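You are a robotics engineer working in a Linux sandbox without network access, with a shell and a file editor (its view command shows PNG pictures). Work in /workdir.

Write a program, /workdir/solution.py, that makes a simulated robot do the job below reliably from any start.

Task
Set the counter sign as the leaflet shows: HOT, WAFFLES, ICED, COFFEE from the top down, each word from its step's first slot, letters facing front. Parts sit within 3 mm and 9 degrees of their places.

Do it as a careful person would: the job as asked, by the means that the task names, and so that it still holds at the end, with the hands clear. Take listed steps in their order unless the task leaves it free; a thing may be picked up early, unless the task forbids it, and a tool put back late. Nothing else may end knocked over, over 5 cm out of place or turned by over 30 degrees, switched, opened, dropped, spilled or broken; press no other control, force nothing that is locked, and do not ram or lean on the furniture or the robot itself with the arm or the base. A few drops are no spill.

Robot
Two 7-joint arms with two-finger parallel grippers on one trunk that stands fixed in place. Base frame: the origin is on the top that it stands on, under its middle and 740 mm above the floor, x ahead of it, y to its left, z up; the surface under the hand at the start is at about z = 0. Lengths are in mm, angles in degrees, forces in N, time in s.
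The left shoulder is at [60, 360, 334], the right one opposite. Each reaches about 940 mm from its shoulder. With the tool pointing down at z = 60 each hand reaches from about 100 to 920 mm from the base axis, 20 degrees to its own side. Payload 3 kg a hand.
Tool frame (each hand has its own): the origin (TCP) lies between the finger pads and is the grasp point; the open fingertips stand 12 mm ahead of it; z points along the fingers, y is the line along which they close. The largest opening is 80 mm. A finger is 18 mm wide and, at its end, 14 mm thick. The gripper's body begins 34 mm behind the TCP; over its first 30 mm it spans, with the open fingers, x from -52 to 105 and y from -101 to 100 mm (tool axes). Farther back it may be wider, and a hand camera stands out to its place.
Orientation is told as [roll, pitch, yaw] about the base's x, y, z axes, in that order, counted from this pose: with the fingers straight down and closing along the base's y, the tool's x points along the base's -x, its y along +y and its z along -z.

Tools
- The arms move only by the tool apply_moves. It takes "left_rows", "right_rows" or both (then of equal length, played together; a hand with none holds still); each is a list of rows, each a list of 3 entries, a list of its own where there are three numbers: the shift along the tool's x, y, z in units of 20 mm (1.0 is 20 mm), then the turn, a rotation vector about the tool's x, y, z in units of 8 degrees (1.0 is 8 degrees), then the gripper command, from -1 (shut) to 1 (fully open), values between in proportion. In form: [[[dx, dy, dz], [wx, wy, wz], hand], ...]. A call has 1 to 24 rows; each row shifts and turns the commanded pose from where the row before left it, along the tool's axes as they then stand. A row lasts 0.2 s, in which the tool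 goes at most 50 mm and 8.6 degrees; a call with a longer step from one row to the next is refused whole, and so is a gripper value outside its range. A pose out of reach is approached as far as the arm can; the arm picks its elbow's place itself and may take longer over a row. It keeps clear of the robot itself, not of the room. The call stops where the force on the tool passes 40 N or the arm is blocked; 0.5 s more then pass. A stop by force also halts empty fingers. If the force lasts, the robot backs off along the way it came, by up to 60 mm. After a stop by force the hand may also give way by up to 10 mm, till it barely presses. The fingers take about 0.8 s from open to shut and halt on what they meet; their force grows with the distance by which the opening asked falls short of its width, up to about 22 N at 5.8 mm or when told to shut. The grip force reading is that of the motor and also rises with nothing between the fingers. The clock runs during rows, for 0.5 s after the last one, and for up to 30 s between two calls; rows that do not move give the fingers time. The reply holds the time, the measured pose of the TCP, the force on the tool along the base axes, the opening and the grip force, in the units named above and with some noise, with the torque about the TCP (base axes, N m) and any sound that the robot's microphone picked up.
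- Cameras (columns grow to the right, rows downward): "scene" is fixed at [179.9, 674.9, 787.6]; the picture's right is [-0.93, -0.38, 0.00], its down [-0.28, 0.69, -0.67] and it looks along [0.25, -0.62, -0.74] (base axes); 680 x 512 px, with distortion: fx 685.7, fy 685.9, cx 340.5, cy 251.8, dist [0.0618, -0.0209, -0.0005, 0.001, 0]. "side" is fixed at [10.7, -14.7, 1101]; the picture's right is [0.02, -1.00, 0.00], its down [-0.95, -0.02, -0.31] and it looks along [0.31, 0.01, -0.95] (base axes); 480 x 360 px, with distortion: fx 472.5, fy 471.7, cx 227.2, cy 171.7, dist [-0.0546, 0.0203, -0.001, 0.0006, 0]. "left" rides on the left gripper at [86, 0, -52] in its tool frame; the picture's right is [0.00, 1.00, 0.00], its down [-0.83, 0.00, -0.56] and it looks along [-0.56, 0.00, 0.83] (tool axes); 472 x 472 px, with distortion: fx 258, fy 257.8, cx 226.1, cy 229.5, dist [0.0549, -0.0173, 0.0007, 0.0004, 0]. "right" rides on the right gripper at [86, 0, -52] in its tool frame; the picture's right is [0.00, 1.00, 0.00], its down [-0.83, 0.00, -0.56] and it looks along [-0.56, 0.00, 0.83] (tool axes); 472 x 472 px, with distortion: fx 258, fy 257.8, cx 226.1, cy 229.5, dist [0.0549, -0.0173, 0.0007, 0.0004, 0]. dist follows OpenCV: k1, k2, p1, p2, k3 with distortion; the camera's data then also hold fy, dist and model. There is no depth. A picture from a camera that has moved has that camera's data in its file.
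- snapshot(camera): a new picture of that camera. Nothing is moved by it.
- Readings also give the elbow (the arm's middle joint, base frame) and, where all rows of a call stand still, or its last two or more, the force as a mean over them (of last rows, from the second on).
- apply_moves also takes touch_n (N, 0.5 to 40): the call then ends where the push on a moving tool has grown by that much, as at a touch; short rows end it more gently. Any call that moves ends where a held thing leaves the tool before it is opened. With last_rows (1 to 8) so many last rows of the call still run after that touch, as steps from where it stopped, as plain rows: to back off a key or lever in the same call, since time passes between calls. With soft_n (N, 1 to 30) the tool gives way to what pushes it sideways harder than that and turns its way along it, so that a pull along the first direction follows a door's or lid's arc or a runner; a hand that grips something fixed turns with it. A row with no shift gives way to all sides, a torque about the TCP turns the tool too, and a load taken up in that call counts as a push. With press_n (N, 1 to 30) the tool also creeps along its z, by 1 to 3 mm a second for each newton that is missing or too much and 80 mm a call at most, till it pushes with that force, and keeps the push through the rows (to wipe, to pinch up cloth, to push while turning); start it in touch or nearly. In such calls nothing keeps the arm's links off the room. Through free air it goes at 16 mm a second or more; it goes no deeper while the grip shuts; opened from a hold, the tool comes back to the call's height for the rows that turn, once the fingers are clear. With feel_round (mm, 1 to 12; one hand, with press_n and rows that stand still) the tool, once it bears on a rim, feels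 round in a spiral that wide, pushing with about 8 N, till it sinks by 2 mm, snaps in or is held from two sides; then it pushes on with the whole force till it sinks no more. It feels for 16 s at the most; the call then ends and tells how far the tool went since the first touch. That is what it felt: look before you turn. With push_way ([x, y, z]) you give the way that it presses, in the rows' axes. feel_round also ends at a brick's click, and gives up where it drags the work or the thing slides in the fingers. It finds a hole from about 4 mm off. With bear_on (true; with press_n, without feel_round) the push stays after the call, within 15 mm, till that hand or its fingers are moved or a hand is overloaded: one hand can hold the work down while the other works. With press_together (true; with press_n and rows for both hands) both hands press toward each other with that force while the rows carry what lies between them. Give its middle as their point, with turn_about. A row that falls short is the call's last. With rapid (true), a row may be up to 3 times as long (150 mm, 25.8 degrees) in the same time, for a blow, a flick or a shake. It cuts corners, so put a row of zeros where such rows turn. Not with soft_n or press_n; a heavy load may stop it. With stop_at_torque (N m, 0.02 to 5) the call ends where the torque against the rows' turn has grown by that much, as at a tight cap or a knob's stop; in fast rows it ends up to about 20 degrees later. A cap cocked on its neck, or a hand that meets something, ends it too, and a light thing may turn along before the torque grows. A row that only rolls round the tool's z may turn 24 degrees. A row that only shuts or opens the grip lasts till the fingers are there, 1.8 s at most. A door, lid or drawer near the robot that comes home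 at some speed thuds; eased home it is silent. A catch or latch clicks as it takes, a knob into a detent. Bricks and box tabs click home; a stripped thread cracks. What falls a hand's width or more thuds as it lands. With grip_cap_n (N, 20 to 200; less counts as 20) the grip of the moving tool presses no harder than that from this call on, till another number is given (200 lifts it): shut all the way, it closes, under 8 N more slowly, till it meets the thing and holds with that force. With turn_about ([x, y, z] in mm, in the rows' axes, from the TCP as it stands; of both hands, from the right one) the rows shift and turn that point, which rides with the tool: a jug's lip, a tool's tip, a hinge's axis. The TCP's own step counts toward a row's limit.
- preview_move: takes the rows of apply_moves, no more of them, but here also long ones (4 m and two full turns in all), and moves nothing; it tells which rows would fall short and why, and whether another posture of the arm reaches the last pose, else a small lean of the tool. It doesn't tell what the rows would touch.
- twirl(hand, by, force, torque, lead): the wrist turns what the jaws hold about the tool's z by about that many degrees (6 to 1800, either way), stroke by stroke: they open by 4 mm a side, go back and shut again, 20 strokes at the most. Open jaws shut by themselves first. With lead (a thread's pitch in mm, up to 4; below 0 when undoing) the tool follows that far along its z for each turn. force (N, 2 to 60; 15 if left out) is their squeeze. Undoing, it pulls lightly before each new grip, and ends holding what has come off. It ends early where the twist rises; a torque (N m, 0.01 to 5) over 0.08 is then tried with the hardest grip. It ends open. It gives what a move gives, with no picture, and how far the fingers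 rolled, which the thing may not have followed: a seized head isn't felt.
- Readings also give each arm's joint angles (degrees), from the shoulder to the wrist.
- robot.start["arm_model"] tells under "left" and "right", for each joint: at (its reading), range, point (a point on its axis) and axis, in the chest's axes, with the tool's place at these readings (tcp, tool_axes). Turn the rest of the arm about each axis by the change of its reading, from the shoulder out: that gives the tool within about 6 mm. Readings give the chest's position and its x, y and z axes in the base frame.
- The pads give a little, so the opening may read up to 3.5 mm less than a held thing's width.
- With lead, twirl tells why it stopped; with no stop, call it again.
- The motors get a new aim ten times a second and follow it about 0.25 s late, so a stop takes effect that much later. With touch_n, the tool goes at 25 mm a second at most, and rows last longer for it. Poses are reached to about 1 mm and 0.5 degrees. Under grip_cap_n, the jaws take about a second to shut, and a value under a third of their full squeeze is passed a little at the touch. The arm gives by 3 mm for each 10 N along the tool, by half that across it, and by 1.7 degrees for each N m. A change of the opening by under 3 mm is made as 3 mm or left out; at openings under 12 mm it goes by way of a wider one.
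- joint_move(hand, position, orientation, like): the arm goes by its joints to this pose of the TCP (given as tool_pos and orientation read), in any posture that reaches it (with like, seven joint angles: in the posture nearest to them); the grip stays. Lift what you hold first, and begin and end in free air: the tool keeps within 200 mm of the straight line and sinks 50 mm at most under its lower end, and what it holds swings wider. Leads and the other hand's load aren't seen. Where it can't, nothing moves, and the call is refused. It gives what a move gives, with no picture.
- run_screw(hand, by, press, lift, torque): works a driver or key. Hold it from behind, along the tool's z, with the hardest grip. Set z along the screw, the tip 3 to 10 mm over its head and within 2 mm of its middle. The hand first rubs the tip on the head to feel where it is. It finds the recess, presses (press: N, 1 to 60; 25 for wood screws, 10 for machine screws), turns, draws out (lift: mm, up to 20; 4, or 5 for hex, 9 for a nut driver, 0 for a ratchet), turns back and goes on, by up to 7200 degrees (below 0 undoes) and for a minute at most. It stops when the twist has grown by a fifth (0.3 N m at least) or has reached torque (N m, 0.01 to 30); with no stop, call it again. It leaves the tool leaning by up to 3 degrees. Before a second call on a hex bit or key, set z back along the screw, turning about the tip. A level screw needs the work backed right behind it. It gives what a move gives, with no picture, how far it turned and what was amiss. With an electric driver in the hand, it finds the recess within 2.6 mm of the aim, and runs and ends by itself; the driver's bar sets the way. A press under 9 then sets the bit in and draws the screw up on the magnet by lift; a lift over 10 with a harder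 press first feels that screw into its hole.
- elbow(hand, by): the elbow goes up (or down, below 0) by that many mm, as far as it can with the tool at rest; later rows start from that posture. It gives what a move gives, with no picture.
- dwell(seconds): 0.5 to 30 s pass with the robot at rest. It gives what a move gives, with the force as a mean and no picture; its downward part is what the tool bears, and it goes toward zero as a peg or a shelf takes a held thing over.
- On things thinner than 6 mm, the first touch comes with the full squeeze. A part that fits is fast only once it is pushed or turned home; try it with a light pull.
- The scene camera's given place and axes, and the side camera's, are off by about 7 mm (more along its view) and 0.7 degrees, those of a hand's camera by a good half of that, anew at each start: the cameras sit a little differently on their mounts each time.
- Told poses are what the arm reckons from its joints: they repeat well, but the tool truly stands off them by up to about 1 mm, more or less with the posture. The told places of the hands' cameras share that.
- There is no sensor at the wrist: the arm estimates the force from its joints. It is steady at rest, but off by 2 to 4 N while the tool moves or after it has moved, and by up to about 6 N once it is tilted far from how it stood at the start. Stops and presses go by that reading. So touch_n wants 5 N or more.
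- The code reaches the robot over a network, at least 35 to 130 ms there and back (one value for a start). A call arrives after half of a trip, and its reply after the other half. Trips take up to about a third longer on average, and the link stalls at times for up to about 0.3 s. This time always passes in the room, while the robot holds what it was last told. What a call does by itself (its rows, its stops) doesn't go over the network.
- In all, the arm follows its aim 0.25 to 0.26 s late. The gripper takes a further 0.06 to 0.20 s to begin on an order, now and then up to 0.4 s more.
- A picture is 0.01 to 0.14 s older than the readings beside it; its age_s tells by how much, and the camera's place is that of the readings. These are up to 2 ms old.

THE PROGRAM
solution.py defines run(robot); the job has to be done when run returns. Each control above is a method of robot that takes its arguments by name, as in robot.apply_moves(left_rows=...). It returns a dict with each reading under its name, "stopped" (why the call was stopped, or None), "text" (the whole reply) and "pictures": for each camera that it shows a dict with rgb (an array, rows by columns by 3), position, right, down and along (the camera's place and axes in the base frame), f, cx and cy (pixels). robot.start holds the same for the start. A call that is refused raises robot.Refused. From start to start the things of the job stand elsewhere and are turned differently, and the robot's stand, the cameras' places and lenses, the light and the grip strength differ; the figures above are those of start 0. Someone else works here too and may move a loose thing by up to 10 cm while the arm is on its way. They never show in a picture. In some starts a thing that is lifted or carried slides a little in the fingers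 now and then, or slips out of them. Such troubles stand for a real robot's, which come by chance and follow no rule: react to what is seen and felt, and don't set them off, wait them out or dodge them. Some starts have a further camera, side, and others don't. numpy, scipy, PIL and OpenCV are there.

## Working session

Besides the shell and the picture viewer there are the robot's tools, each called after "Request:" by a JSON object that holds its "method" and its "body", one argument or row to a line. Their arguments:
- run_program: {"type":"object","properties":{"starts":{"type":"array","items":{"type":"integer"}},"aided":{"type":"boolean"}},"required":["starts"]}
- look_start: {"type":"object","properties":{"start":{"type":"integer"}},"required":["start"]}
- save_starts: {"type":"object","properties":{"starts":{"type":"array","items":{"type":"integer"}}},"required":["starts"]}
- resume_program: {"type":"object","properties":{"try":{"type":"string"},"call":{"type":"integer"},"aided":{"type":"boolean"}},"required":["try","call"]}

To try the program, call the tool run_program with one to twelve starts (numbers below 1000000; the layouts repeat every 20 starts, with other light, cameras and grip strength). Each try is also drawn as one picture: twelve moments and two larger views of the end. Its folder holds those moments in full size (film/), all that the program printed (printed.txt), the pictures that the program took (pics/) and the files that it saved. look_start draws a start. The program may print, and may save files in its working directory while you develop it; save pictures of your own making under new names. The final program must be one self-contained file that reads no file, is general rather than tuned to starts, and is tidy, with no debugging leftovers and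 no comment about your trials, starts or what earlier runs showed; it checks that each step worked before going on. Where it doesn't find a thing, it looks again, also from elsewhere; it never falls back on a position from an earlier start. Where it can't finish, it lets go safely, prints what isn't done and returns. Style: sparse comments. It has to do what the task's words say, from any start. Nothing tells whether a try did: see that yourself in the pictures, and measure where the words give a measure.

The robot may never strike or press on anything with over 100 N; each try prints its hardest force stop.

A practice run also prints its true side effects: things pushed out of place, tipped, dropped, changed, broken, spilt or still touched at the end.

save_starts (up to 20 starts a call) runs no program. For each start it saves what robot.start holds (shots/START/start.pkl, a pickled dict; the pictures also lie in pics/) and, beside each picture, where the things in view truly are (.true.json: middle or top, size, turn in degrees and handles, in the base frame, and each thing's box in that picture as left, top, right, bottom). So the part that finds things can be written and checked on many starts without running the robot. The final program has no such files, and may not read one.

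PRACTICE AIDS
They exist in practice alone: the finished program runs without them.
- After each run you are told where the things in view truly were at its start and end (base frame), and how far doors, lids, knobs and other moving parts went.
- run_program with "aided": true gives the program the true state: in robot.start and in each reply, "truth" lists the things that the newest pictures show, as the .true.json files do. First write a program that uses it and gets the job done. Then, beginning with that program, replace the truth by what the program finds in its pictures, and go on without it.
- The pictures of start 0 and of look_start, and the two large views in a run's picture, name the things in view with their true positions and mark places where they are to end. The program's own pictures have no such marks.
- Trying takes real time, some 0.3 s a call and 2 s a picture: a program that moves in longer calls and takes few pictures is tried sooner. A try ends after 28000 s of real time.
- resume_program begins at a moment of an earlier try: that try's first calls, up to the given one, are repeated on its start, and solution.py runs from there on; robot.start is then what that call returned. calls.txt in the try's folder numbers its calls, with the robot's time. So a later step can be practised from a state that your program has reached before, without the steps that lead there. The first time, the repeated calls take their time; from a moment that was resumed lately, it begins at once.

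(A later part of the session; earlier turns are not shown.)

View /workdir/view/scenes0.png

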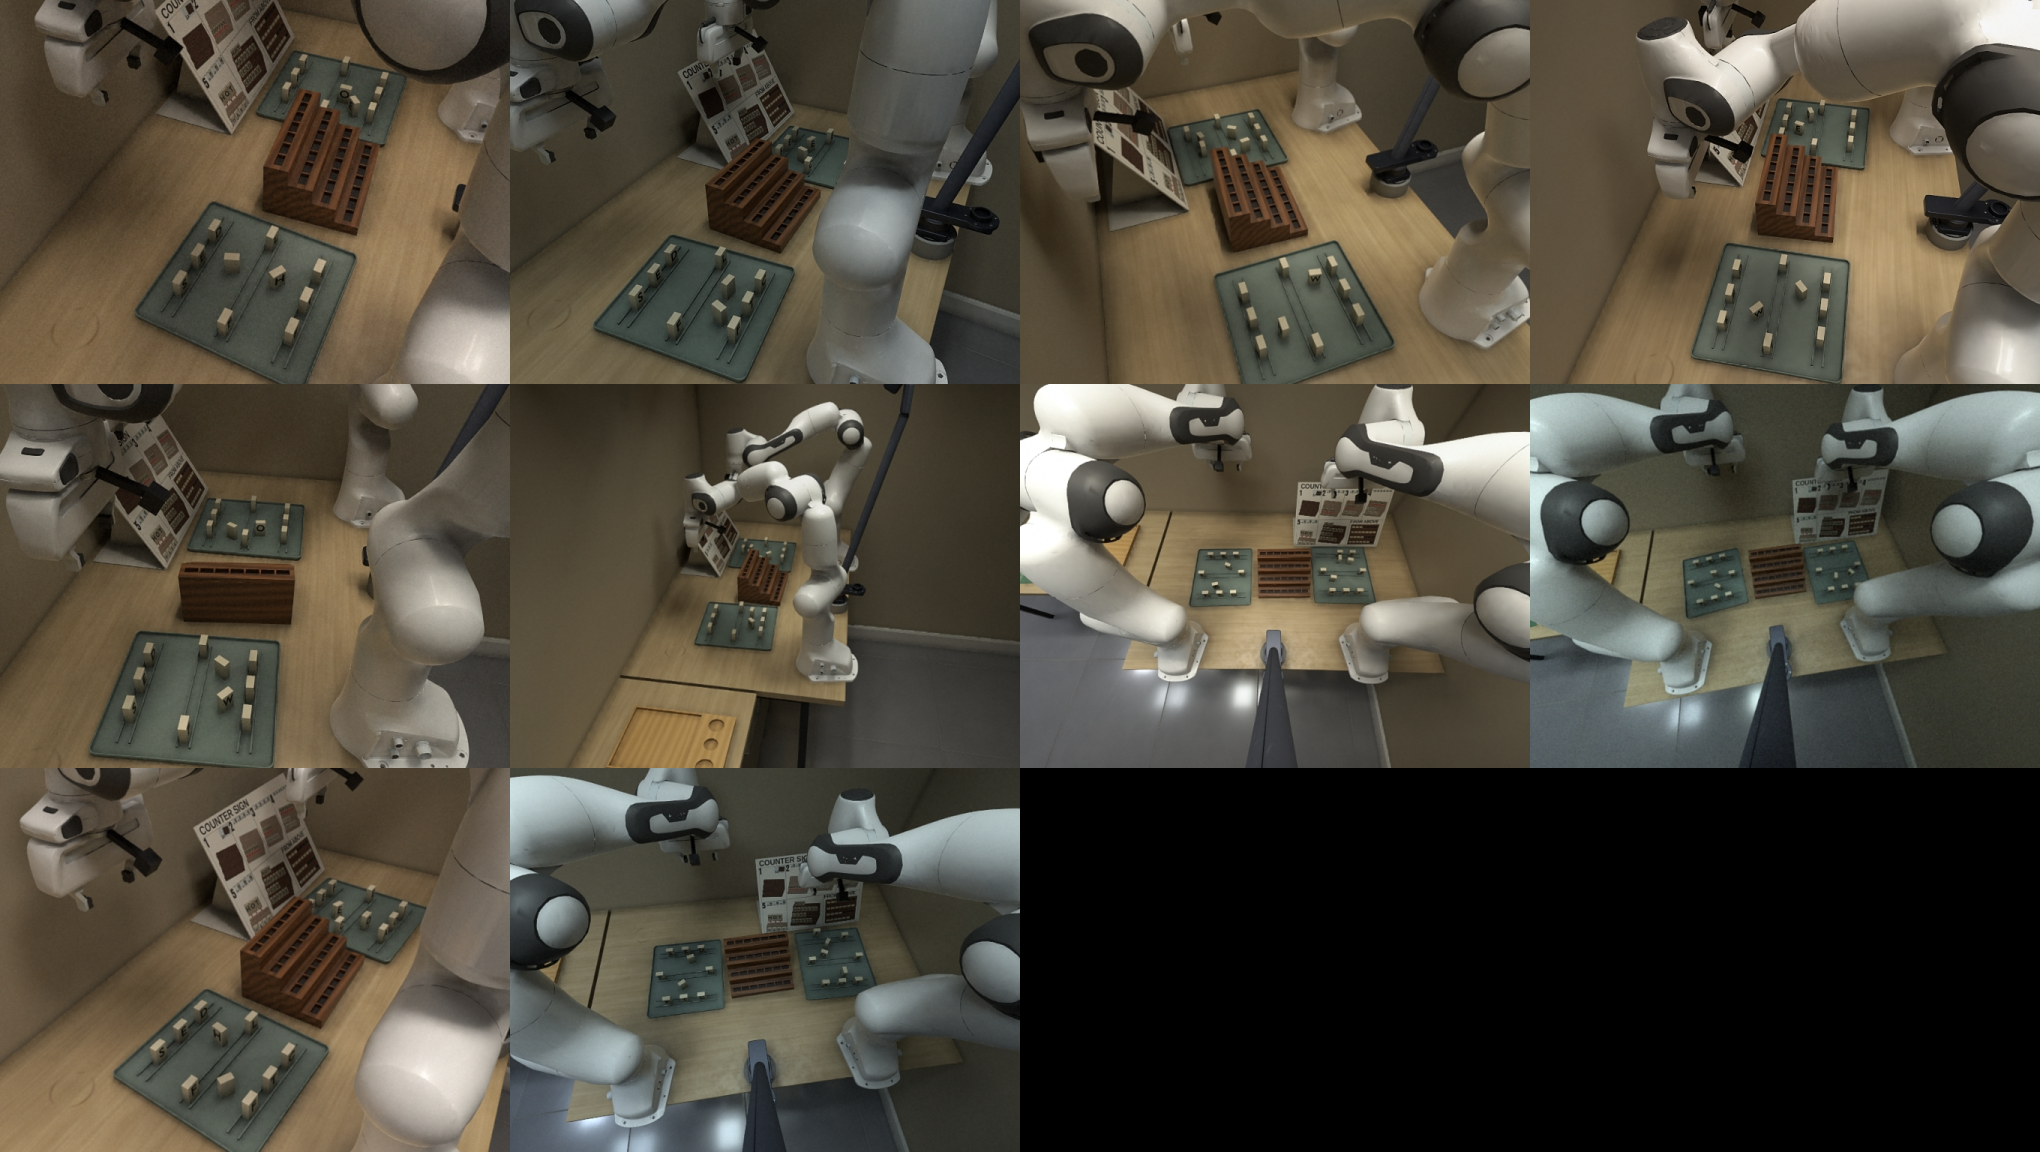

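View /workdir/view/scenes1.png

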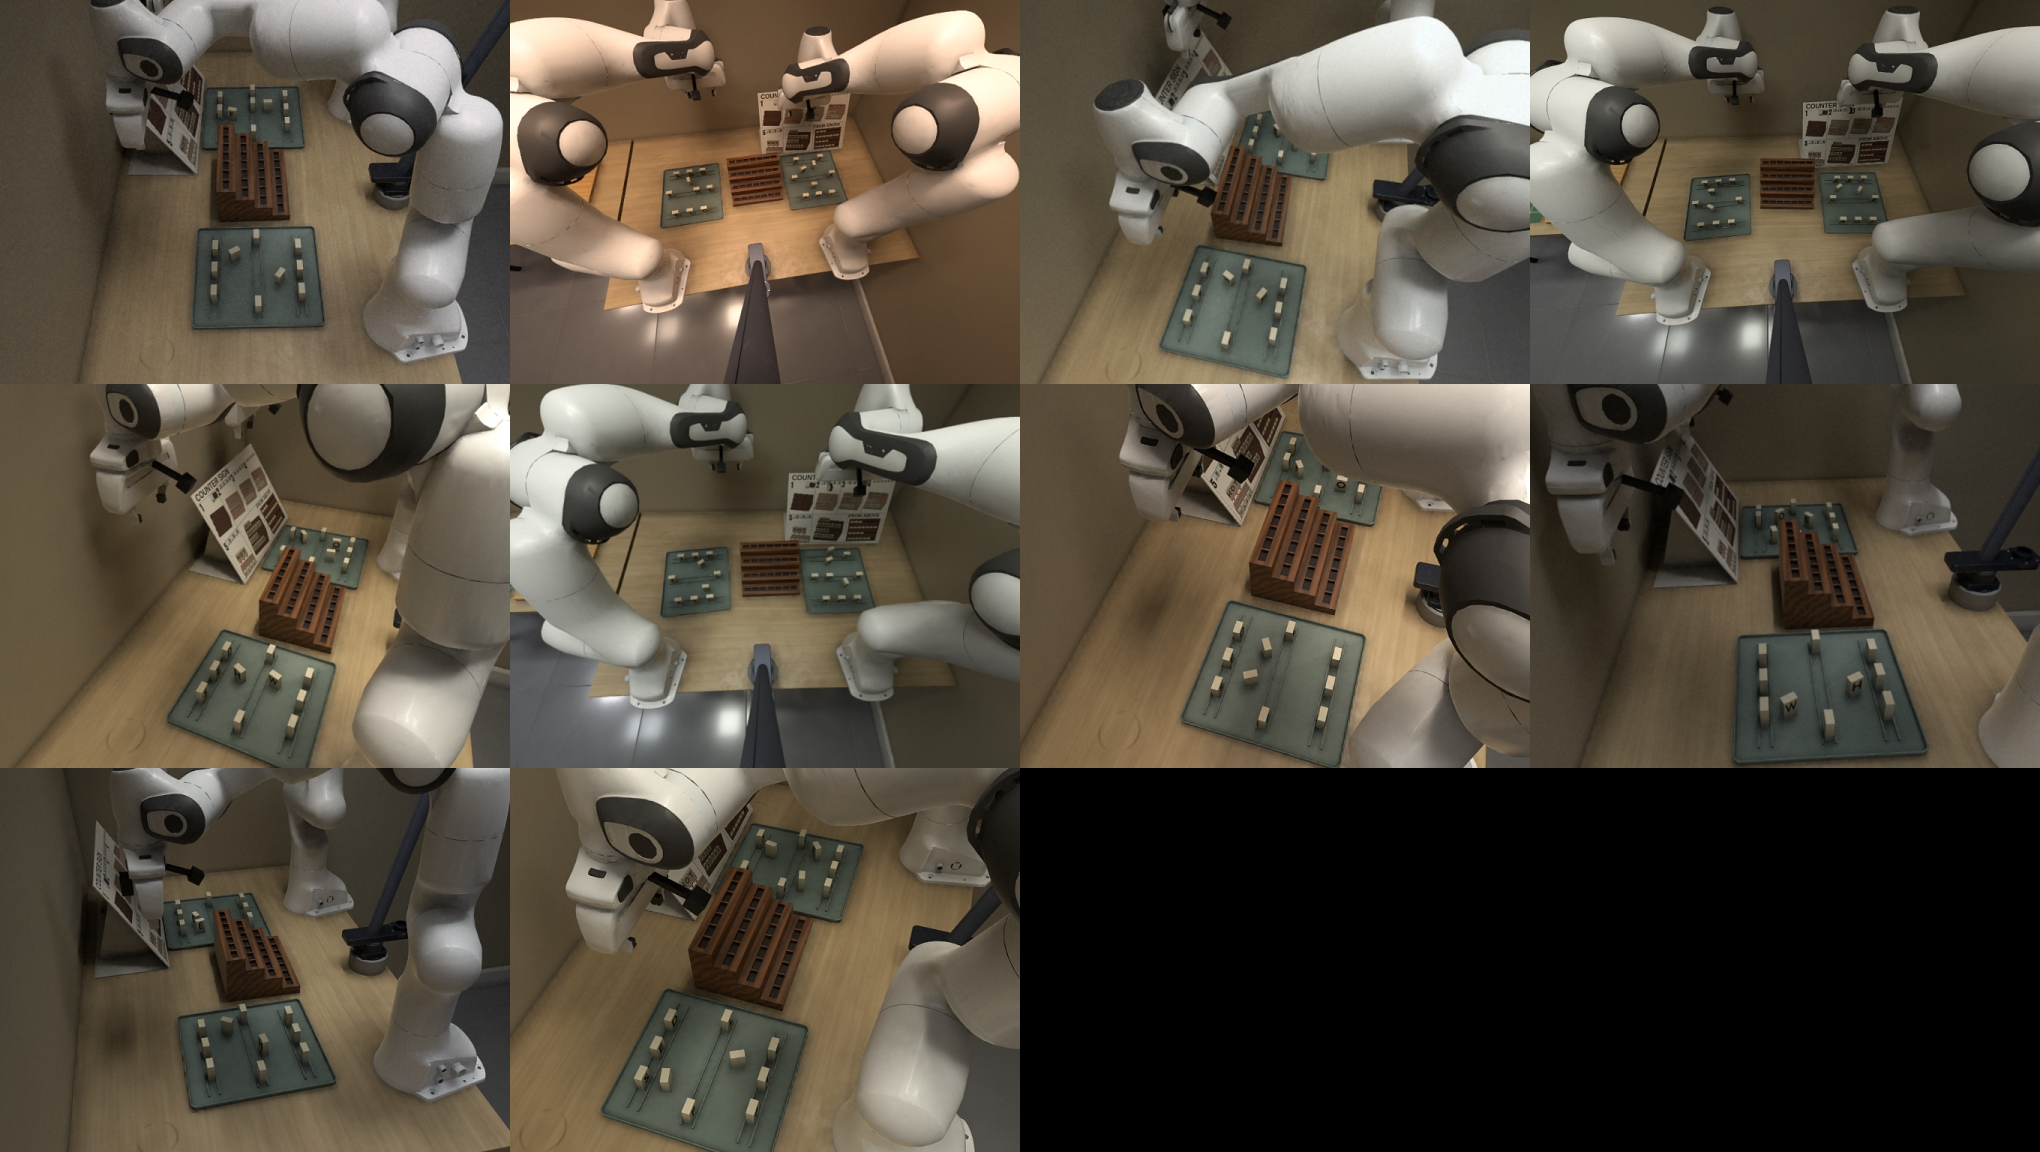

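```bash
cd /workdir; python3 -c "
import cv2,numpy as np
ims=[cv2.imread(f'shots/{s}/pics/000_side.png') for s in range(20)]
cv2.imwrite('view/sides.png',np.vstack([np.hstack(ims[i*4:i*4+4]) for i in range(5)]))
ims=[cv2.imread(f'shots/{s}/pics/000_right.png') for s in range(20)]
ims=[cv2.resize(cv2.rotate(i,cv2.ROTATE_180),(400,400),interpolation=cv2.INTER_AREA) for i in ims]
cv2.imwrite('view/rights.png',np.vstack([np.hstack(ims[i*5:i*5+5]) for i in range(4)]))
"
```

```text
(no output)
```

View /workdir/view/sides.png

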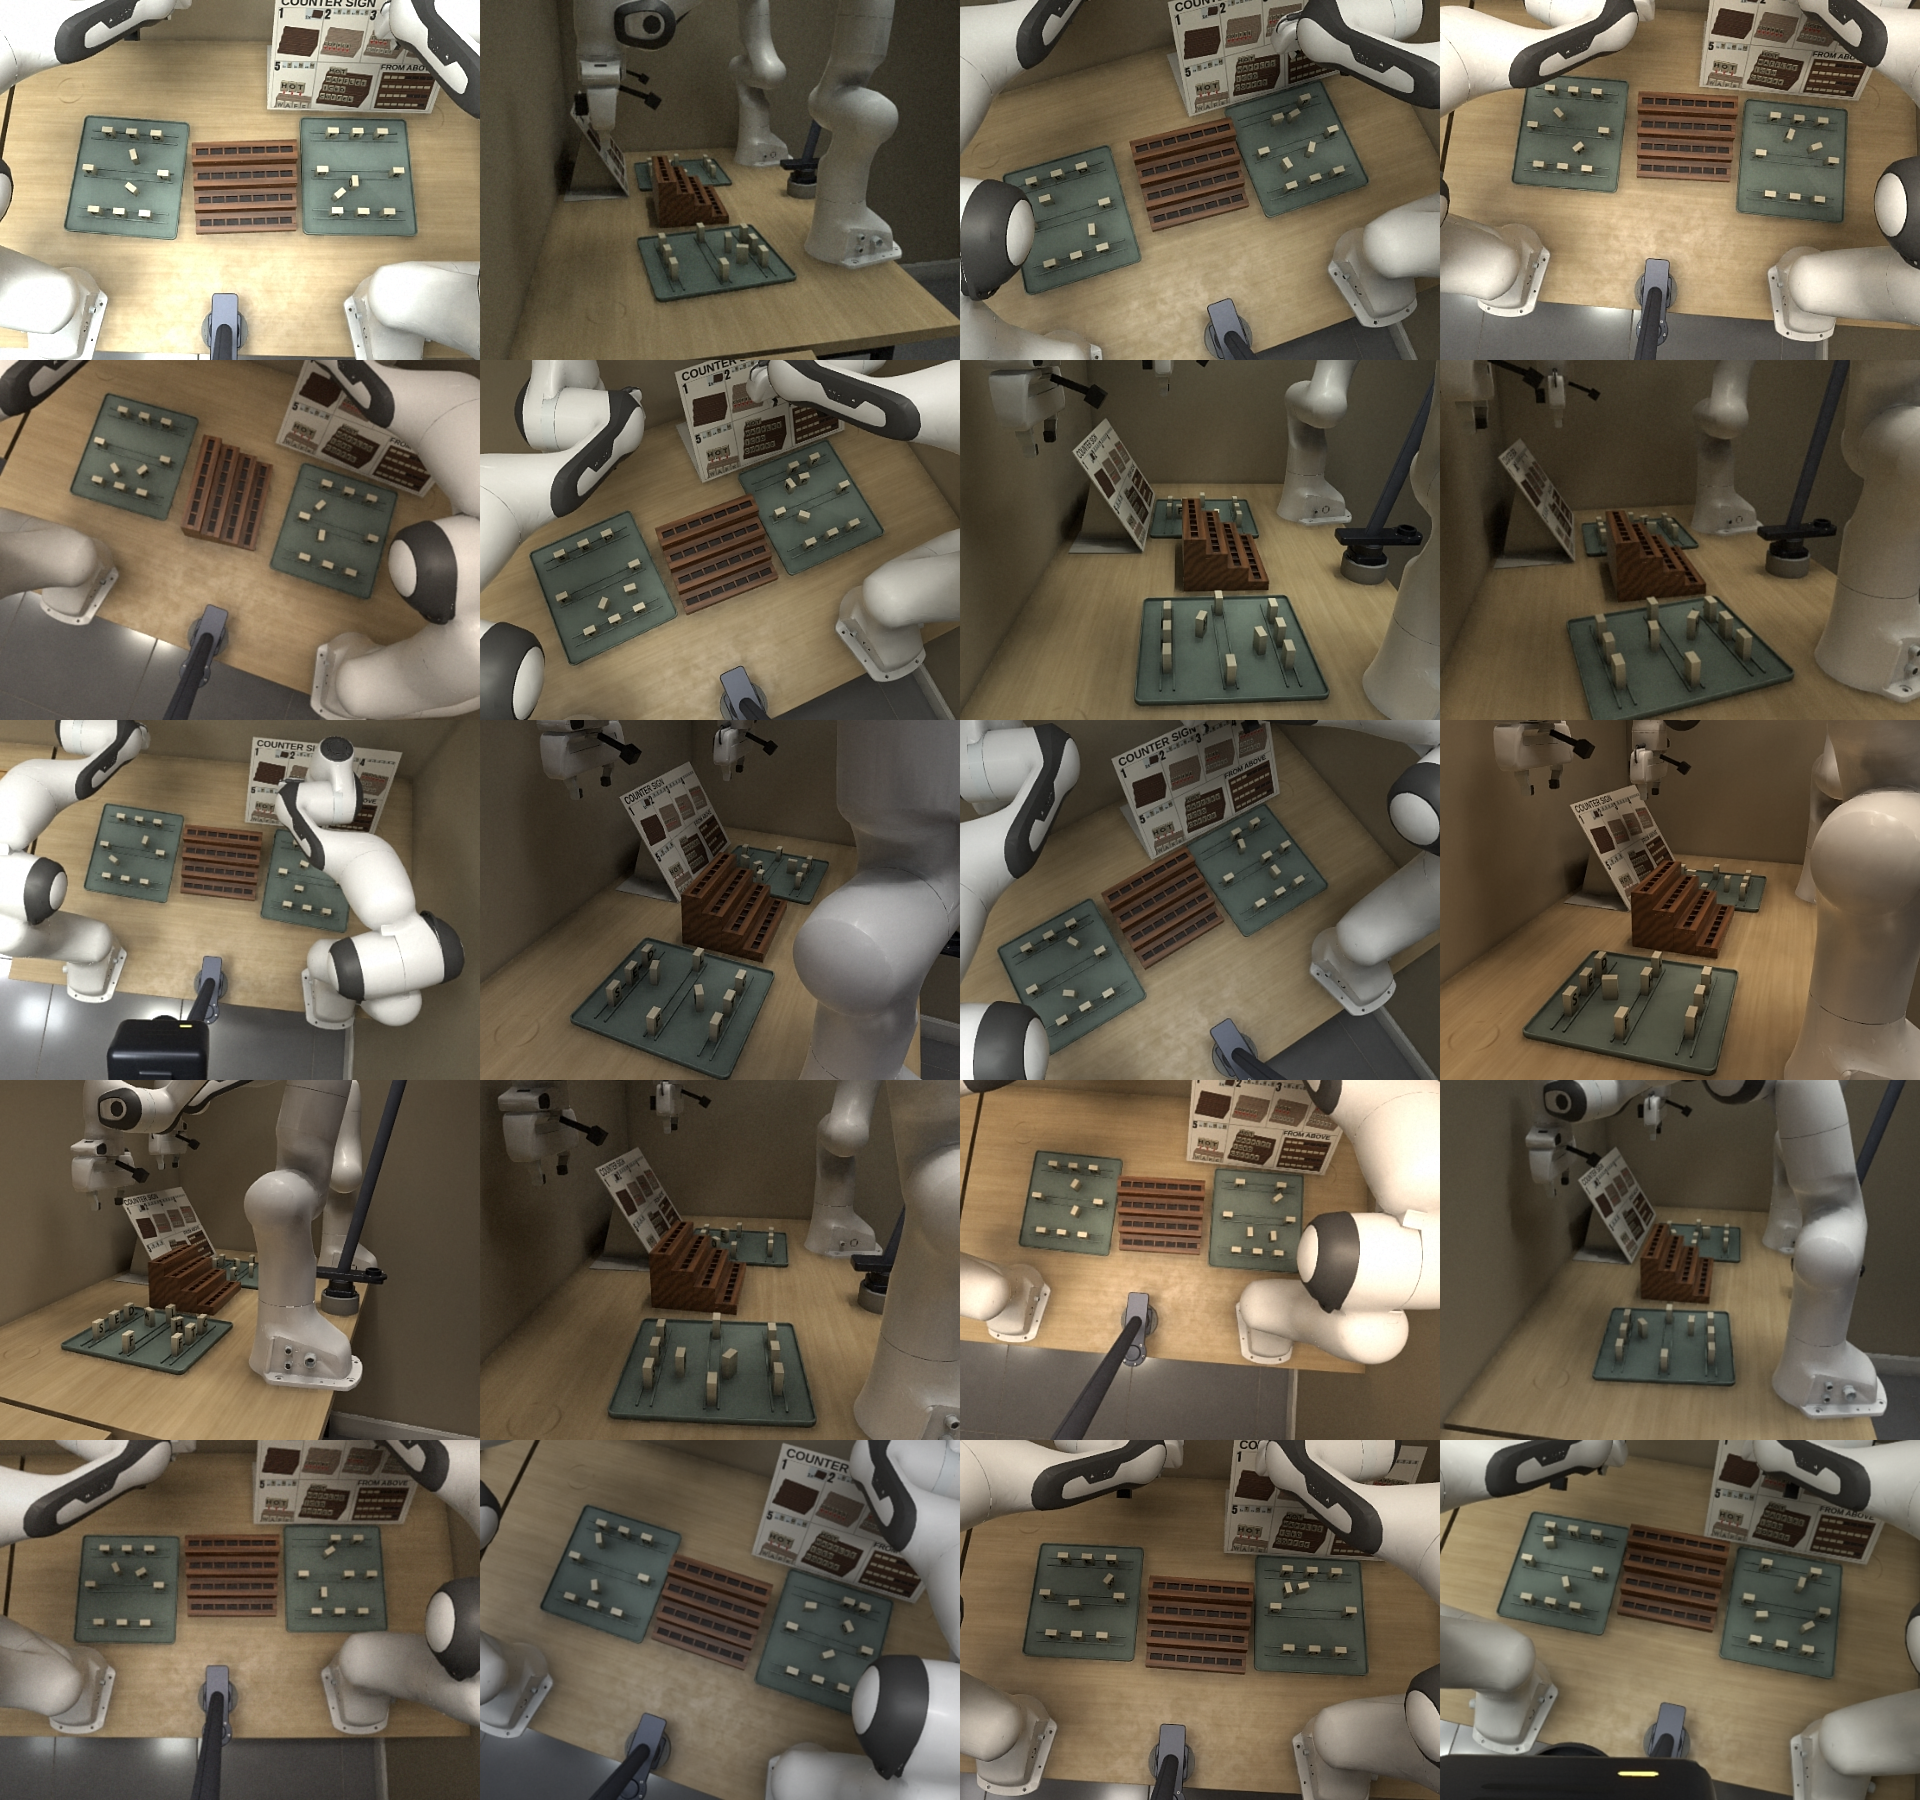

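View /workdir/view/rights.png

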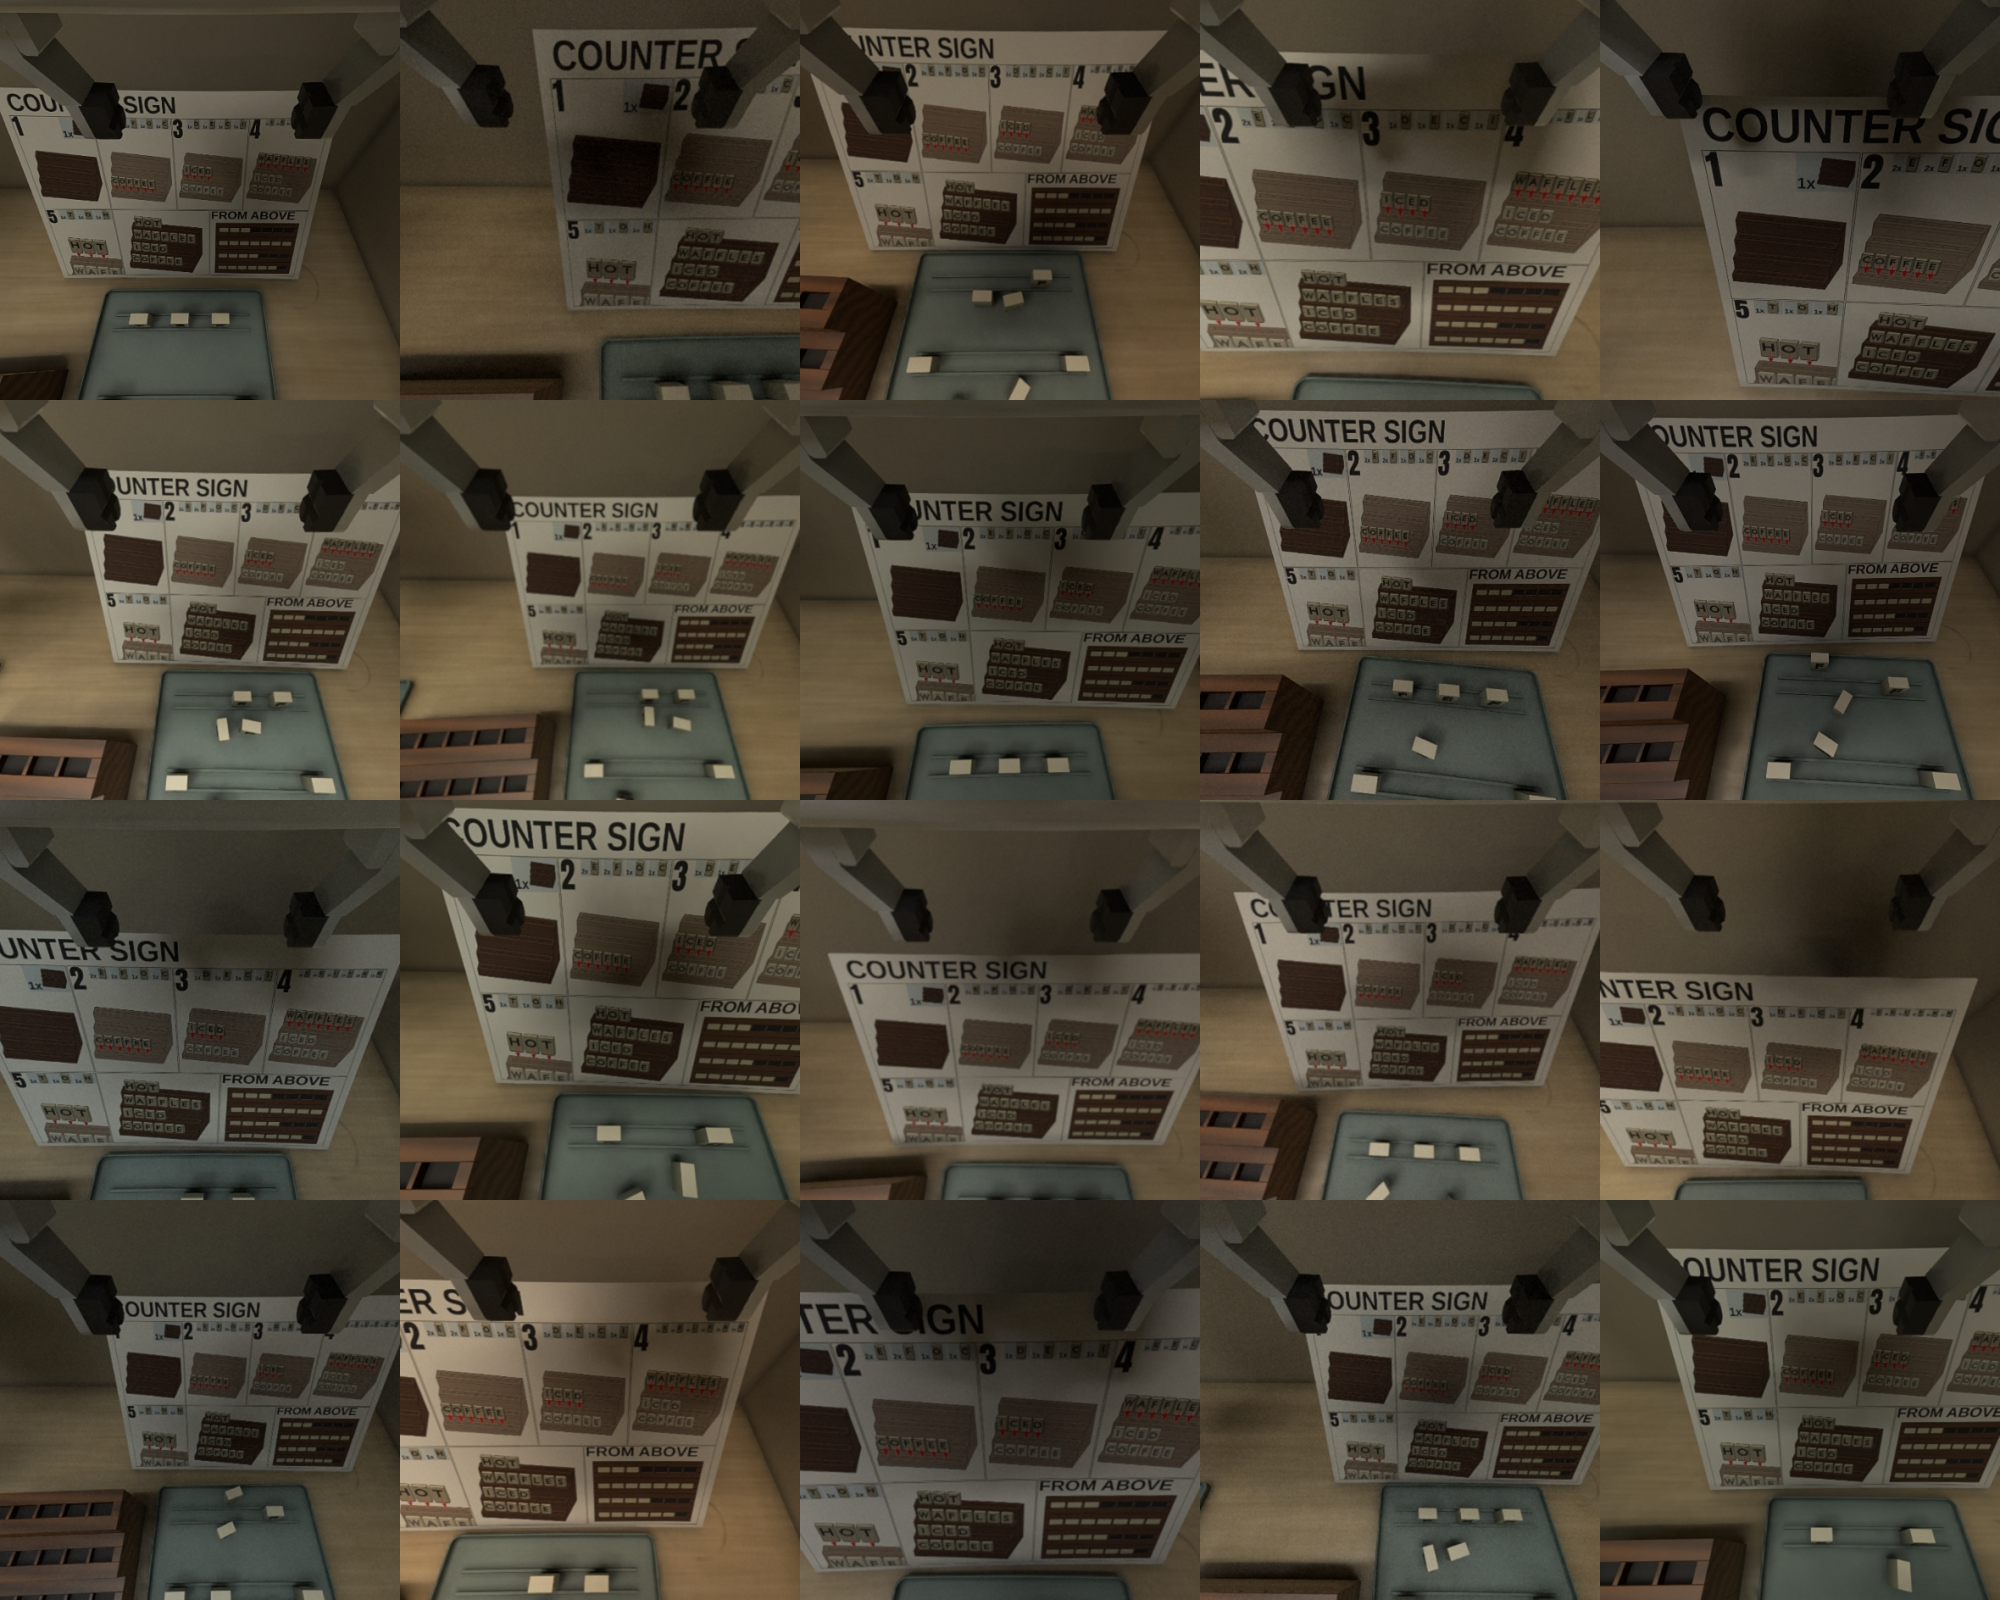

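```bash
cd /workdir; mkdir -p dev; cat > dev/mini.py <<'E'
import numpy as np, time, pickle
from scipy.spatial.transform import Rotation as Rot
R0=np.diag([-1.,1,-1])
def ori(r,p,y): return Rot.from_euler('xyz',[r,p,y],degrees=True).as_matrix()@R0
class Rig:
    def __init__(s,robot):
        s.r=robot; s.last=dict(robot.start); s.grip={'left':1.,'right':1.}
    def pose(s,h): return np.array(s.last[h+'_tool_pos'],float), ori(*s.last[h+'_orientation'])
    def rows(s,h,p,R,g,step=40):
        p0,Ra=s.pose(h)
        rv=Rot.from_matrix(Ra.T@R).as_rotvec(degrees=True)
        n=max(1,int(np.ceil(max(np.linalg.norm(p-p0)/step,np.linalg.norm(rv)/8.4))))
        out=[];Rc=Ra
        for i in range(n):
            out.append([list(Rc.T@(p-p0)/n/20),list(rv/n/8),g]); Rc=Rc@Rot.from_rotvec(rv/n,degrees=True).as_matrix()
        return out
    def go(s,h,p,R,g=None,step=40,**kw):
        if g is not None: s.grip[h]=g
        p=np.array(p,float)
        rows=s.rows(h,p,R,s.grip[h],step)
        for i in range(0,len(rows),24):
            t=time.time()
            r=s.r.apply_moves(**{h+'_rows':rows[i:i+24]},**kw)
            s.last.update(r)
            pp,RR=s.pose(h)
            print(h,'go',p.round(1),'n',len(rows),'err',(pp-p).round(2),Rot.from_matrix(RR@R.T).as_rotvec(degrees=True).round(2),'t',r['time'],'stop',r['stopped'],'pics',list(r.get('pictures',{})),'real %.1f'%(time.time()-t), r[h+'_joint angles'], r[h+'_ft_force'], r[h+'_finger_gap'],r[h+'_grip_force'])
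            if r['stopped']: print(r['text']); break
        return r
    def snap(s,c):
        t=time.time()
        r=s.r.snapshot(camera=c); print('snap',c,'real %.1f'%(time.time()-t),r.get('time'))
        return r
E
cat dev/mini.py > solution.py; cat >> solution.py <<'E'
def run(robot):
    g=Rig(robot)
    print([a for a in dir(robot) if not a.startswith('_')])
    print(robot.start.keys())
    print(robot.start.get('truth'))
    log=[]
    def view(h,p,o,gr=None):
        r=g.go(h,p,ori(*o),gr)
        if not log: print(r['text']); print(r.keys())
        q=g.snap(h)
        if not log: print(q['text']); print(q.keys())
        log.append((h,{k:v for k,v in r.items() if k!='pictures'},{k:v for k,v in q.items() if k!='pictures'},dict(q['pictures'][h])))
    view('right',[400,-313,300],[0,0,0])
    view('right',[300,-313,200],[0,0,0])
    view('right',[380,-313,200],[0,20,0])
    view('right',[360,-313,150],[0,0,90])
    view('right',[400,-400,300],[0,0,0])
    view('left',[400,240,300],[0,0,0])
    view('left',[300,240,200],[0,0,0])
    view('left',[300,240,120],[0,0,0],-0.4)
    view('left',[300,240,250],[0,0,0],-1)
    view('left',[300,-40,250],[0,0,0],1)
    view('left',[280,-40,180],[0,0,0])
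    view('left',[380,-40,220],[0,25,0])
    view('left',[320,20,220],[0,0,-90])
    g.snap('scene');g.snap('side')
    view('left',[320,80,180],[0,0,-90])
    view('left',[320,0,220],[0,0,90])
    g.snap('scene');g.snap('side')
    pickle.dump(log,open('log.pkl','wb'))
E
```

```text
(no output)
```

Request:
{"method": "run_program", "body": {
  "starts": [0],
  "aided": true
}}

```text
start 0: the program ran to its end; ended at 38 s after 34 calls; force stops 0; side effects: none; picture: runs/002_start0/film.png
truly, at the start (base frame, mm): sign stand middle [312.0, -40.0, 64.0], turned -87.0 degrees; letter c tile middle [253.0, 190.0, 26.0], turned -94.0 degrees; letter o tile middle [268.0, -313.0, 26.0], turned -90.0 degrees; letter f tile middle [362.0, 333.0, 26.0], turned -94.0 degrees; letter f tile middle [260.0, 309.0, 26.0], turned -94.0 degrees; letter e tile middle [456.0, 237.0, 26.0], turned -94.0 degrees; letter e tile middle [368.0, -403.0, 26.0], turned -90.0 degrees; letter i tile middle [268.0, -373.0, 26.0], turned -90.0 degrees; letter c tile middle [368.0, -223.0, 26.0], turned -90.0 degrees; letter e tile middle [468.0, -313.0, 26.0], turned -90.0 degrees; letter d tile middle [452.0, 177.0, 26.0], turned -94.0 degrees; letter w tile middle [397.0, 227.0, 26.0], turned 19.0 degrees; letter a tile middle [268.0, -253.0, 26.0], turned -90.0 degrees; letter f tile middle [468.0, -253.0, 26.0], turned -90.0 degrees; letter f tile middle [468.0, -373.0, 26.0], turned -90.0 degrees; letter l tile middle [351.0, 153.0, 26.0], turned -94.0 degrees
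truly, at the end (base frame, mm): sign stand middle [312.0, -40.0, 64.0], turned -87.0 degrees; letter c tile middle [253.0, 190.0, 26.0], turned -94.0 degrees; letter o tile middle [268.0, -313.0, 26.0], turned -90.0 degrees; letter f tile middle [362.0, 333.0, 26.0], turned -94.0 degrees; letter f tile middle [260.0, 309.0, 26.0], turned -94.0 degrees; letter e tile middle [456.0, 237.0, 26.0], turned -94.0 degrees; letter e tile middle [368.0, -403.0, 26.0], turned -90.0 degrees; letter i tile middle [268.0, -373.0, 26.0], turned -90.0 degrees; letter c tile middle [368.0, -223.0, 26.0], turned -90.0 degrees; letter e tile middle [468.0, -313.0, 26.0], turned -90.0 degrees; letter d tile middle [452.0, 177.0, 26.0], turned -94.0 degrees; letter w tile middle [397.0, 227.0, 26.0], turned 19.0 degrees; letter a tile middle [268.0, -253.0, 26.0], turned -90.0 degrees; letter f tile middle [468.0, -253.0, 26.0], turned -90.0 degrees; letter f tile middle [468.0, -373.0, 26.0], turned -90.0 degrees; letter l tile middle [351.0, 153.0, 26.0], turned -94.0 degrees
nap right real 0.5 None
right go [ 360. -313.  150.] n 11 err [-0.4  0.1 -0.8] [0.1 0.  0.2] t 7.9 stop None pics [] real 0.8 [-51.9, -56.3, 77.5, 167.1, 69.9, 60.0, -127.5] [0.6, 1.1, 1.5] 79.9 0.0
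snap right real 0.5 None
right go [ 400. -400.  300.] n 11 err [-0.6  0.2  0.5] [-0.2 -0.1 -0.2] t 10.9 stop None pics [] real 0.7 [-74.9, -70.7, 57.8, 152.3, 53.1, 86.4, -51.5] [0.0, 0.2, -0.1] 79.9 0.0
snap right real 0.7 None
left go [400. 240. 300.] n 6 err [-0.9 -0.2 -0.2] [ 0.  -0.1  0.1] t 13.0 stop None pics [] real 0.5 [14.2, -31.8, 5.2, 154.6, 3.3, 57.0, 16.9] [1.9, -1.1, -0.7] 79.9 0.1
snap left real 0.5 None
left go [300. 240. 200.] n 4 err [0.6 0.2 0.3] [ 0.1 -0.1  0. ] t 15.2 stop None pics [] real 0.5 [-13.2, -55.6, 52.0, 173.6, 48.7, 59.5, -7.4] [1.0, -0.3, 0.0] 79.9 0.0
snap left real 0.5 None
left go [300. 240. 120.] n 3 err [-0.6 -0.6  0. ] [-0.1  0.1  0. ] t 16.6 stop None pics [] real 0.4 [-28.2, -49.1, 79.2, 173.2, 73.7, 50.8, -19.6] [1.1, -0.6, -1.1] 23.8 0.1
snap left real 0.7 None
left go [300. 240. 250.] n 4 err [0.  0.5 0.2] [-0.2 -0.1 -0. ] t 18.2 stop None pics [] real 0.4 [-20.8, -69.4, 50.9, 169.2, 48.6, 76.4, -12.2] [0.3, -0.9, -1.1] 0.0 17.3
snap left real 0.4 None
left go [300. -40. 250.] n 8 err [ 0.3 -0.5 -0.6] [0.2 0.1 0.1] t 23.5 stop None pics [] real 1.2 [90.1, -8.3, -31.0, 140.0, -5.8, 47.6, 63.4] [0.6, 0.0, -0.4] 79.9 0.0
snap left real 0.8 None
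left go [280. -40. 180.] n 2 err [-0.5 -0.2 -0.2] [-0.1  0.   0. ] t 25.5 stop None pics [] real 0.5 [90.4, -1.0, -29.3, 145.3, -0.8, 35.4, 61.8] [0.2, -0.5, 0.0] 79.9 0.0
snap left real 0.6 None
left go [380. -40. 220.] n 3 err [-0.3 -0.4 -0.3] [-0.18 -0.1  -0.12] t 27.0 stop None pics [] real 0.3 [81.5, 14.7, -37.8, 118.7, 27.3, 71.1, 29.2] [-0.5, -0.6, -0.9] 79.9 0.0
snap left real 0.4 None
left go [320.  20. 220.] n 12 err [ 0.1 -0.4  0. ] [ 0.2 -0.1 -0.1] t 30.2 stop None pics [] real 0.7 [85.8, -12.4, -33.8, 148.6, -10.5, 42.3, -29.7] [1.1, -0.8, -0.4] 79.9 0.1
snap left real 0.7 None
snap scene real 0.8 None
snap side real 0.4 None
left go [320.  80. 180.] n 2 err [-0.1  0.8 -0.1] [0.1 0.  0.1] t 31.8 stop None pics [] real 0.3 [80.2, -15.1, -35.8, 158.4, -15.5, 35.0, -31.7] [1.3, -2.1, -0.6] 79.9 0.0
snap left real 0.4 None
left go [320.   0. 220.] n 22 err [ 0.2  1.2 -1.2] [-0.29  0.41 -2.6 ] t 37.6 stop None pics [] real 1.6 [-17.0, -23.2, 71.8, 144.7, 31.3, 47.5, 118.4] [0.4, 1.2, -0.6] 79.9 0.1
snap left real 0.9 None
snap scene real 0.7 None
snap side real 0.4 None
```

```bash
cd /workdir; ls runs/002_start0 runs/002_start0/*/ | head -100; cut -c1-600 runs/002_start0/printed.txt | head -60; head runs/002_start0/calls.txt
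```

```text
runs/002_start0:
calls.txt
film
film.png
log.pkl
pics
printed.txt
solution.py

runs/002_start0/film/:
00_0s.png
01_5s.png
02_11s.png
03_11s.png
04_17s.png
05_24s.png
06_30s.png
07_31s.png
08_38s.png
09_38s.png
10_38s.png
11_38s.png

runs/002_start0/pics/:
000_left.json
000_left.png
000_right.json
000_right.png
000_scene.json
000_scene.png
000_side.json
000_side.png
002_right.json
002_right.png
004_right.json
004_right.png
006_right.json
006_right.png
009_right.json
009_right.png
012_right.json
012_right.png
014_left.json
014_left.png
016_left.json
016_left.png
019_left.json
019_left.png
021_left.json
021_left.png
024_left.json
024_left.png
026_left.json
026_left.png
028_left.json
028_left.png
031_left.json
031_left.png
032_scene.json
032_scene.png
033_side.json
033_side.png
035_left.json
035_left.png
038_left.json
038_left.png
039_scene.json
039_scene.png
040_side.json
040_side.png
['Refused', 'start']
dict_keys(['stopped', 'text', 'time', 'left_tool_pos', 'left_orientation', 'left_ft_force', 'left_ft_torque', 'left_finger_gap', 'left_grip_force', 'left_joint angles', 'left_elbow', 'right_tool_pos', 'right_orientation', 'right_ft_force', 'right_ft_torque', 'right_finger_gap', 'right_grip_force', 'right_joint angles', 'right_elbow', 'chest position', 'chest axes', 'truth', 'pictures', 'arm_model'])
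[{'name': 'sign stand', 'centre': [312.0, -40.0, 64.0], 'size': [233.0, 184.0, 128.0], 'yaw': -87.0, 'tilt': 0, 'foot_top_z': [0.0, 128.0]}, {'name': 'letter c tile', 'centre': [253.0, 190.0, 26.0], 'size': [26.0, 15.0, 44.0], 'yaw': -94.0, 'tilt': 0, 'foot_top_z': [4.0, 48.0]}, {'name': 'letter o tile', 'centre': [268.0, -313.0, 26.0], 'size': [26.0, 15.0, 44.0], 'yaw': -90.0, 'tilt': 0, 'foot_top_z': [4.0, 48.0]}, {'name': 'letter f tile', 'centre': [362.0, 333.0, 26.0], 'size': [26.0, 15.0, 44.0], 'yaw': -94.0, 'tilt': 0, 'foot_top_z': [4.0, 48.0]}, {'name': 'letter f tile', 'centre': [260.
right go [ 400. -313.  300.] n 4 err [-1.2 -0.3  0.1] [-0.  -0.1 -0.1] t 1.4 stop None pics [] real 0.4 [3.6, -35.5, 4.2, 157.3, 2.8, 58.1, 5.6] [1.0, -0.2, 0.8] 79.9 0.0
time: 1.4
left_tool_pos: [591.7, 171.3, 324.0]
left_orientation: [0.0, 0.0, 0.0]
left_ft_force: [-0.2, -0.2, -0.1]
left_ft_torque: [-0.04, 0.0, 0.01]
left_finger_gap: 79.9
left_grip_force: 0.1
left_joint angles: [13.6, 3.3, 6.1, 115.7, -0.4, 61.0, 19.9]
left_elbow: [154.9, 328.0, 644.9]
right_tool_pos: [398.8, -313.3, 300.1]
right_orientation: [0.0, -0.1, -0.1]
right_ft_force: [1.0, -0.2, 0.8]
right_ft_torque: [-0.09, -0.02, 0.08]
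right_finger_gap: 79.9
right_grip_force: 0.0
right_joint angles: [3.6, -35.5, 4.2, 157.3, 2.8, 58.1, 5.6]
right_elbow: [-56.9, -361.0, 639.0]
right joints allow a turn about the tool's z of: [160.0, -270.0]
chest position: [-0.0, -0.0, 334.0]
chest axes: [[1.0, 0.0, 0.0], [0.0, 1.0, 0.0], [0.0, 0.0, 1.0]]
dict_keys(['stopped', 'text', 'time', 'left_tool_pos', 'left_orientation', 'left_ft_force', 'left_ft_torque', 'left_finger_gap', 'left_grip_force', 'left_joint angles', 'left_elbow', 'right_tool_pos', 'right_orientation', 'right_ft_force', 'right_ft_torque', 'right_finger_gap', 'right_grip_force', 'right_joint angles', 'right_elbow', "right joints allow a turn about the tool's z of", 'chest position', 'chest axes', 'truth', 'pictures'])
snap right real 0.6 None
taken
dict_keys(['stopped', 'text', 'taken', 'truth', 'pictures'])
right go [ 300. -313.  200.] n 4 err [ 3.8 -0.6  3.6] [-0.1 -0.1 -0. ] t 3.9 stop None pics [] real 0.7 [-42.2, -86.7, 67.2, 173.9, 67.0, 89.0, -36.5] [0.1, -1.2, 1.2] 79.9 0.0
snap right real 0.5 None
right go [ 380. -313.  200.] n 3 err [-72.6  -0.1   3.9] [ -0.02 -19.    -0.1 ] t 4.9 stop None pics [] real 0.2 [-44.0, -85.4, 67.3, 172.6, 66.3, 89.1, -37.1] [0.5, -0.7, 0.8] 79.9 0.1
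snap right real 0.5 None
right go [ 360. -313.  150.] n 11 err [-0.4  0.1 -0.8] [0.1 0.  0.2] t 7.9 stop None pics [] real 0.8 [-51.9, -56.3, 77.5, 167.1, 69.9, 60.0, -127.5] [0.6, 1.1, 1.5] 79.9 0.0
snap right real 0.5 None
right go [ 400. -400.  300.] n 11 err [-0.6  0.2  0.5] [-0.2 -0.1 -0.2] t 10.9 stop None pics [] real 0.7 [-74.9, -70.7, 57.8, 152.3, 53.1, 86.4, -51.5] [0.0, 0.2, -0.1] 79.9 0.0
snap right real 0.7 None
left go [400. 240. 300.] n 6 err [-0.9 -0.2 -0.2] [ 0.  -0.1  0.1] t 13.0 stop None pics [] real 0.5 [14.2, -31.8, 5.2, 154.6, 3.3, 57.0, 16.9] [1.9, -1.1, -0.7] 79.9 0.1
snap left real 0.5 None
left go [300. 240. 200.] n 4 err [0.6 0.2 0.3] [ 0.1 -0.1  0. ] t 15.2 stop None pics [] real 0.5 [-13.2, -55.6, 52.0, 173.6, 48.7, 59.5, -7.4] [1.0, -0.3, 0.0] 79.9 0.0
snap left real 0.5 None
left go [300. 240. 120.] n 3 err [-0.6 -0.6  0. ] [-0.1  0.1  0. ] t 16.6 stop None pics [] real 0.4 [-28.2, -49.1, 79.2, 173.2, 73.7, 50.8, -19.6] [1.1, -0.6, -1.1] 23.8 0.1
snap left real 0.7 None
left go [300. 240. 250.] n 4 err [0.  0.5 0.2] [-0.2 -0.1 -0. ] t 18.2 stop None pics [] real 0.4 [-20.8, -69.4, 50.9, 169.2, 48.6, 76.4, -12.2] [0.3, -0.9, -1.1] 0.0 17.3
snap left real 0.4 None
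left go [300. -40. 250.] n 8 err [ 0.3 -0.5 -0.6] [0.2 0.1 0.1] t 23.5 stop None pics [] real 1.2 [90.1, -8.3, -31.0, 140.0, -5.8, 47.6, 63.4] [0.6, 0.0, -0.4] 79.9 0.0
snap left real 0.8 None
left go [280. -40. 180.] n 2 err [-0.5 -0.2 -0.2] [-0.1  0.   0. ] t 25.5 stop None pics [] real 0.5 [90.4, -1.0, -29.3, 145.3, -0.8, 35.4, 61.8] [0.2, -0.5, 0.0] 79.9 0.0
snap left real 0.6 None
left go [380. -40. 220.] n 3 err [-0.3 -0.4 -0.3] [-0.18 -0.1  -0.12] t 27.0 stop None pics [] real 0.3 [81.5, 14.7, -37.8, 118.7, 27.3, 71.1, 29.2] [-0.5, -0.6, -0.9] 79.9 0.0
snap left real 0.4 None
left go [320.  20. 220.] n 12 err [ 0.1 -0.4  0. ] [ 0.2 -0.1 -0.1] t 30.2 stop None pics [] real 0.7 [85.8, -12.4, -33.8, 148.6, -10.5, 42.3, -29.7] [1.1, -0.8, -0.4] 79.9 0.1
snap left real 0.7 None
snap scene real 0.8 None
snap side real 0.4 None
left go [320.  80. 180.] n 2 err [-0.1  0.8 -0.1] [0.1 0.  0.1] t 31.8 stop None pics [] real 0.3 [80.2, -15.1, -35.8, 158.4, -15.5, 35.0, -31.7] [1.3, -2.1, -0.6] 79.9 0.0
snap left real 0.4 None
left go [320.   0. 220.] n 22 err [ 0.2  1.2 -1.2] [-0.29  0.41 -2.6 ] t 37.6 stop None pics [] real 1.6 [-17.0, -23.2, 71.8, 144.7, 31.3, 47.5, 118.4] [0.4, 1.2, -0.6] 79.9 0.1
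snap left real 0.9 None
snap scene real 0.7 None
snap side real 0.4 None
1 1.4 s apply_moves
2 1.6 s snapshot
3 3.9 s apply_moves
4 4.1 s snapshot
5 4.9 s apply_moves
6 5.1 s snapshot
7 7.9 s apply_moves
8 8.0 s snapshot
9 10.9 s apply_moves
10 11.0 s snapshot
```

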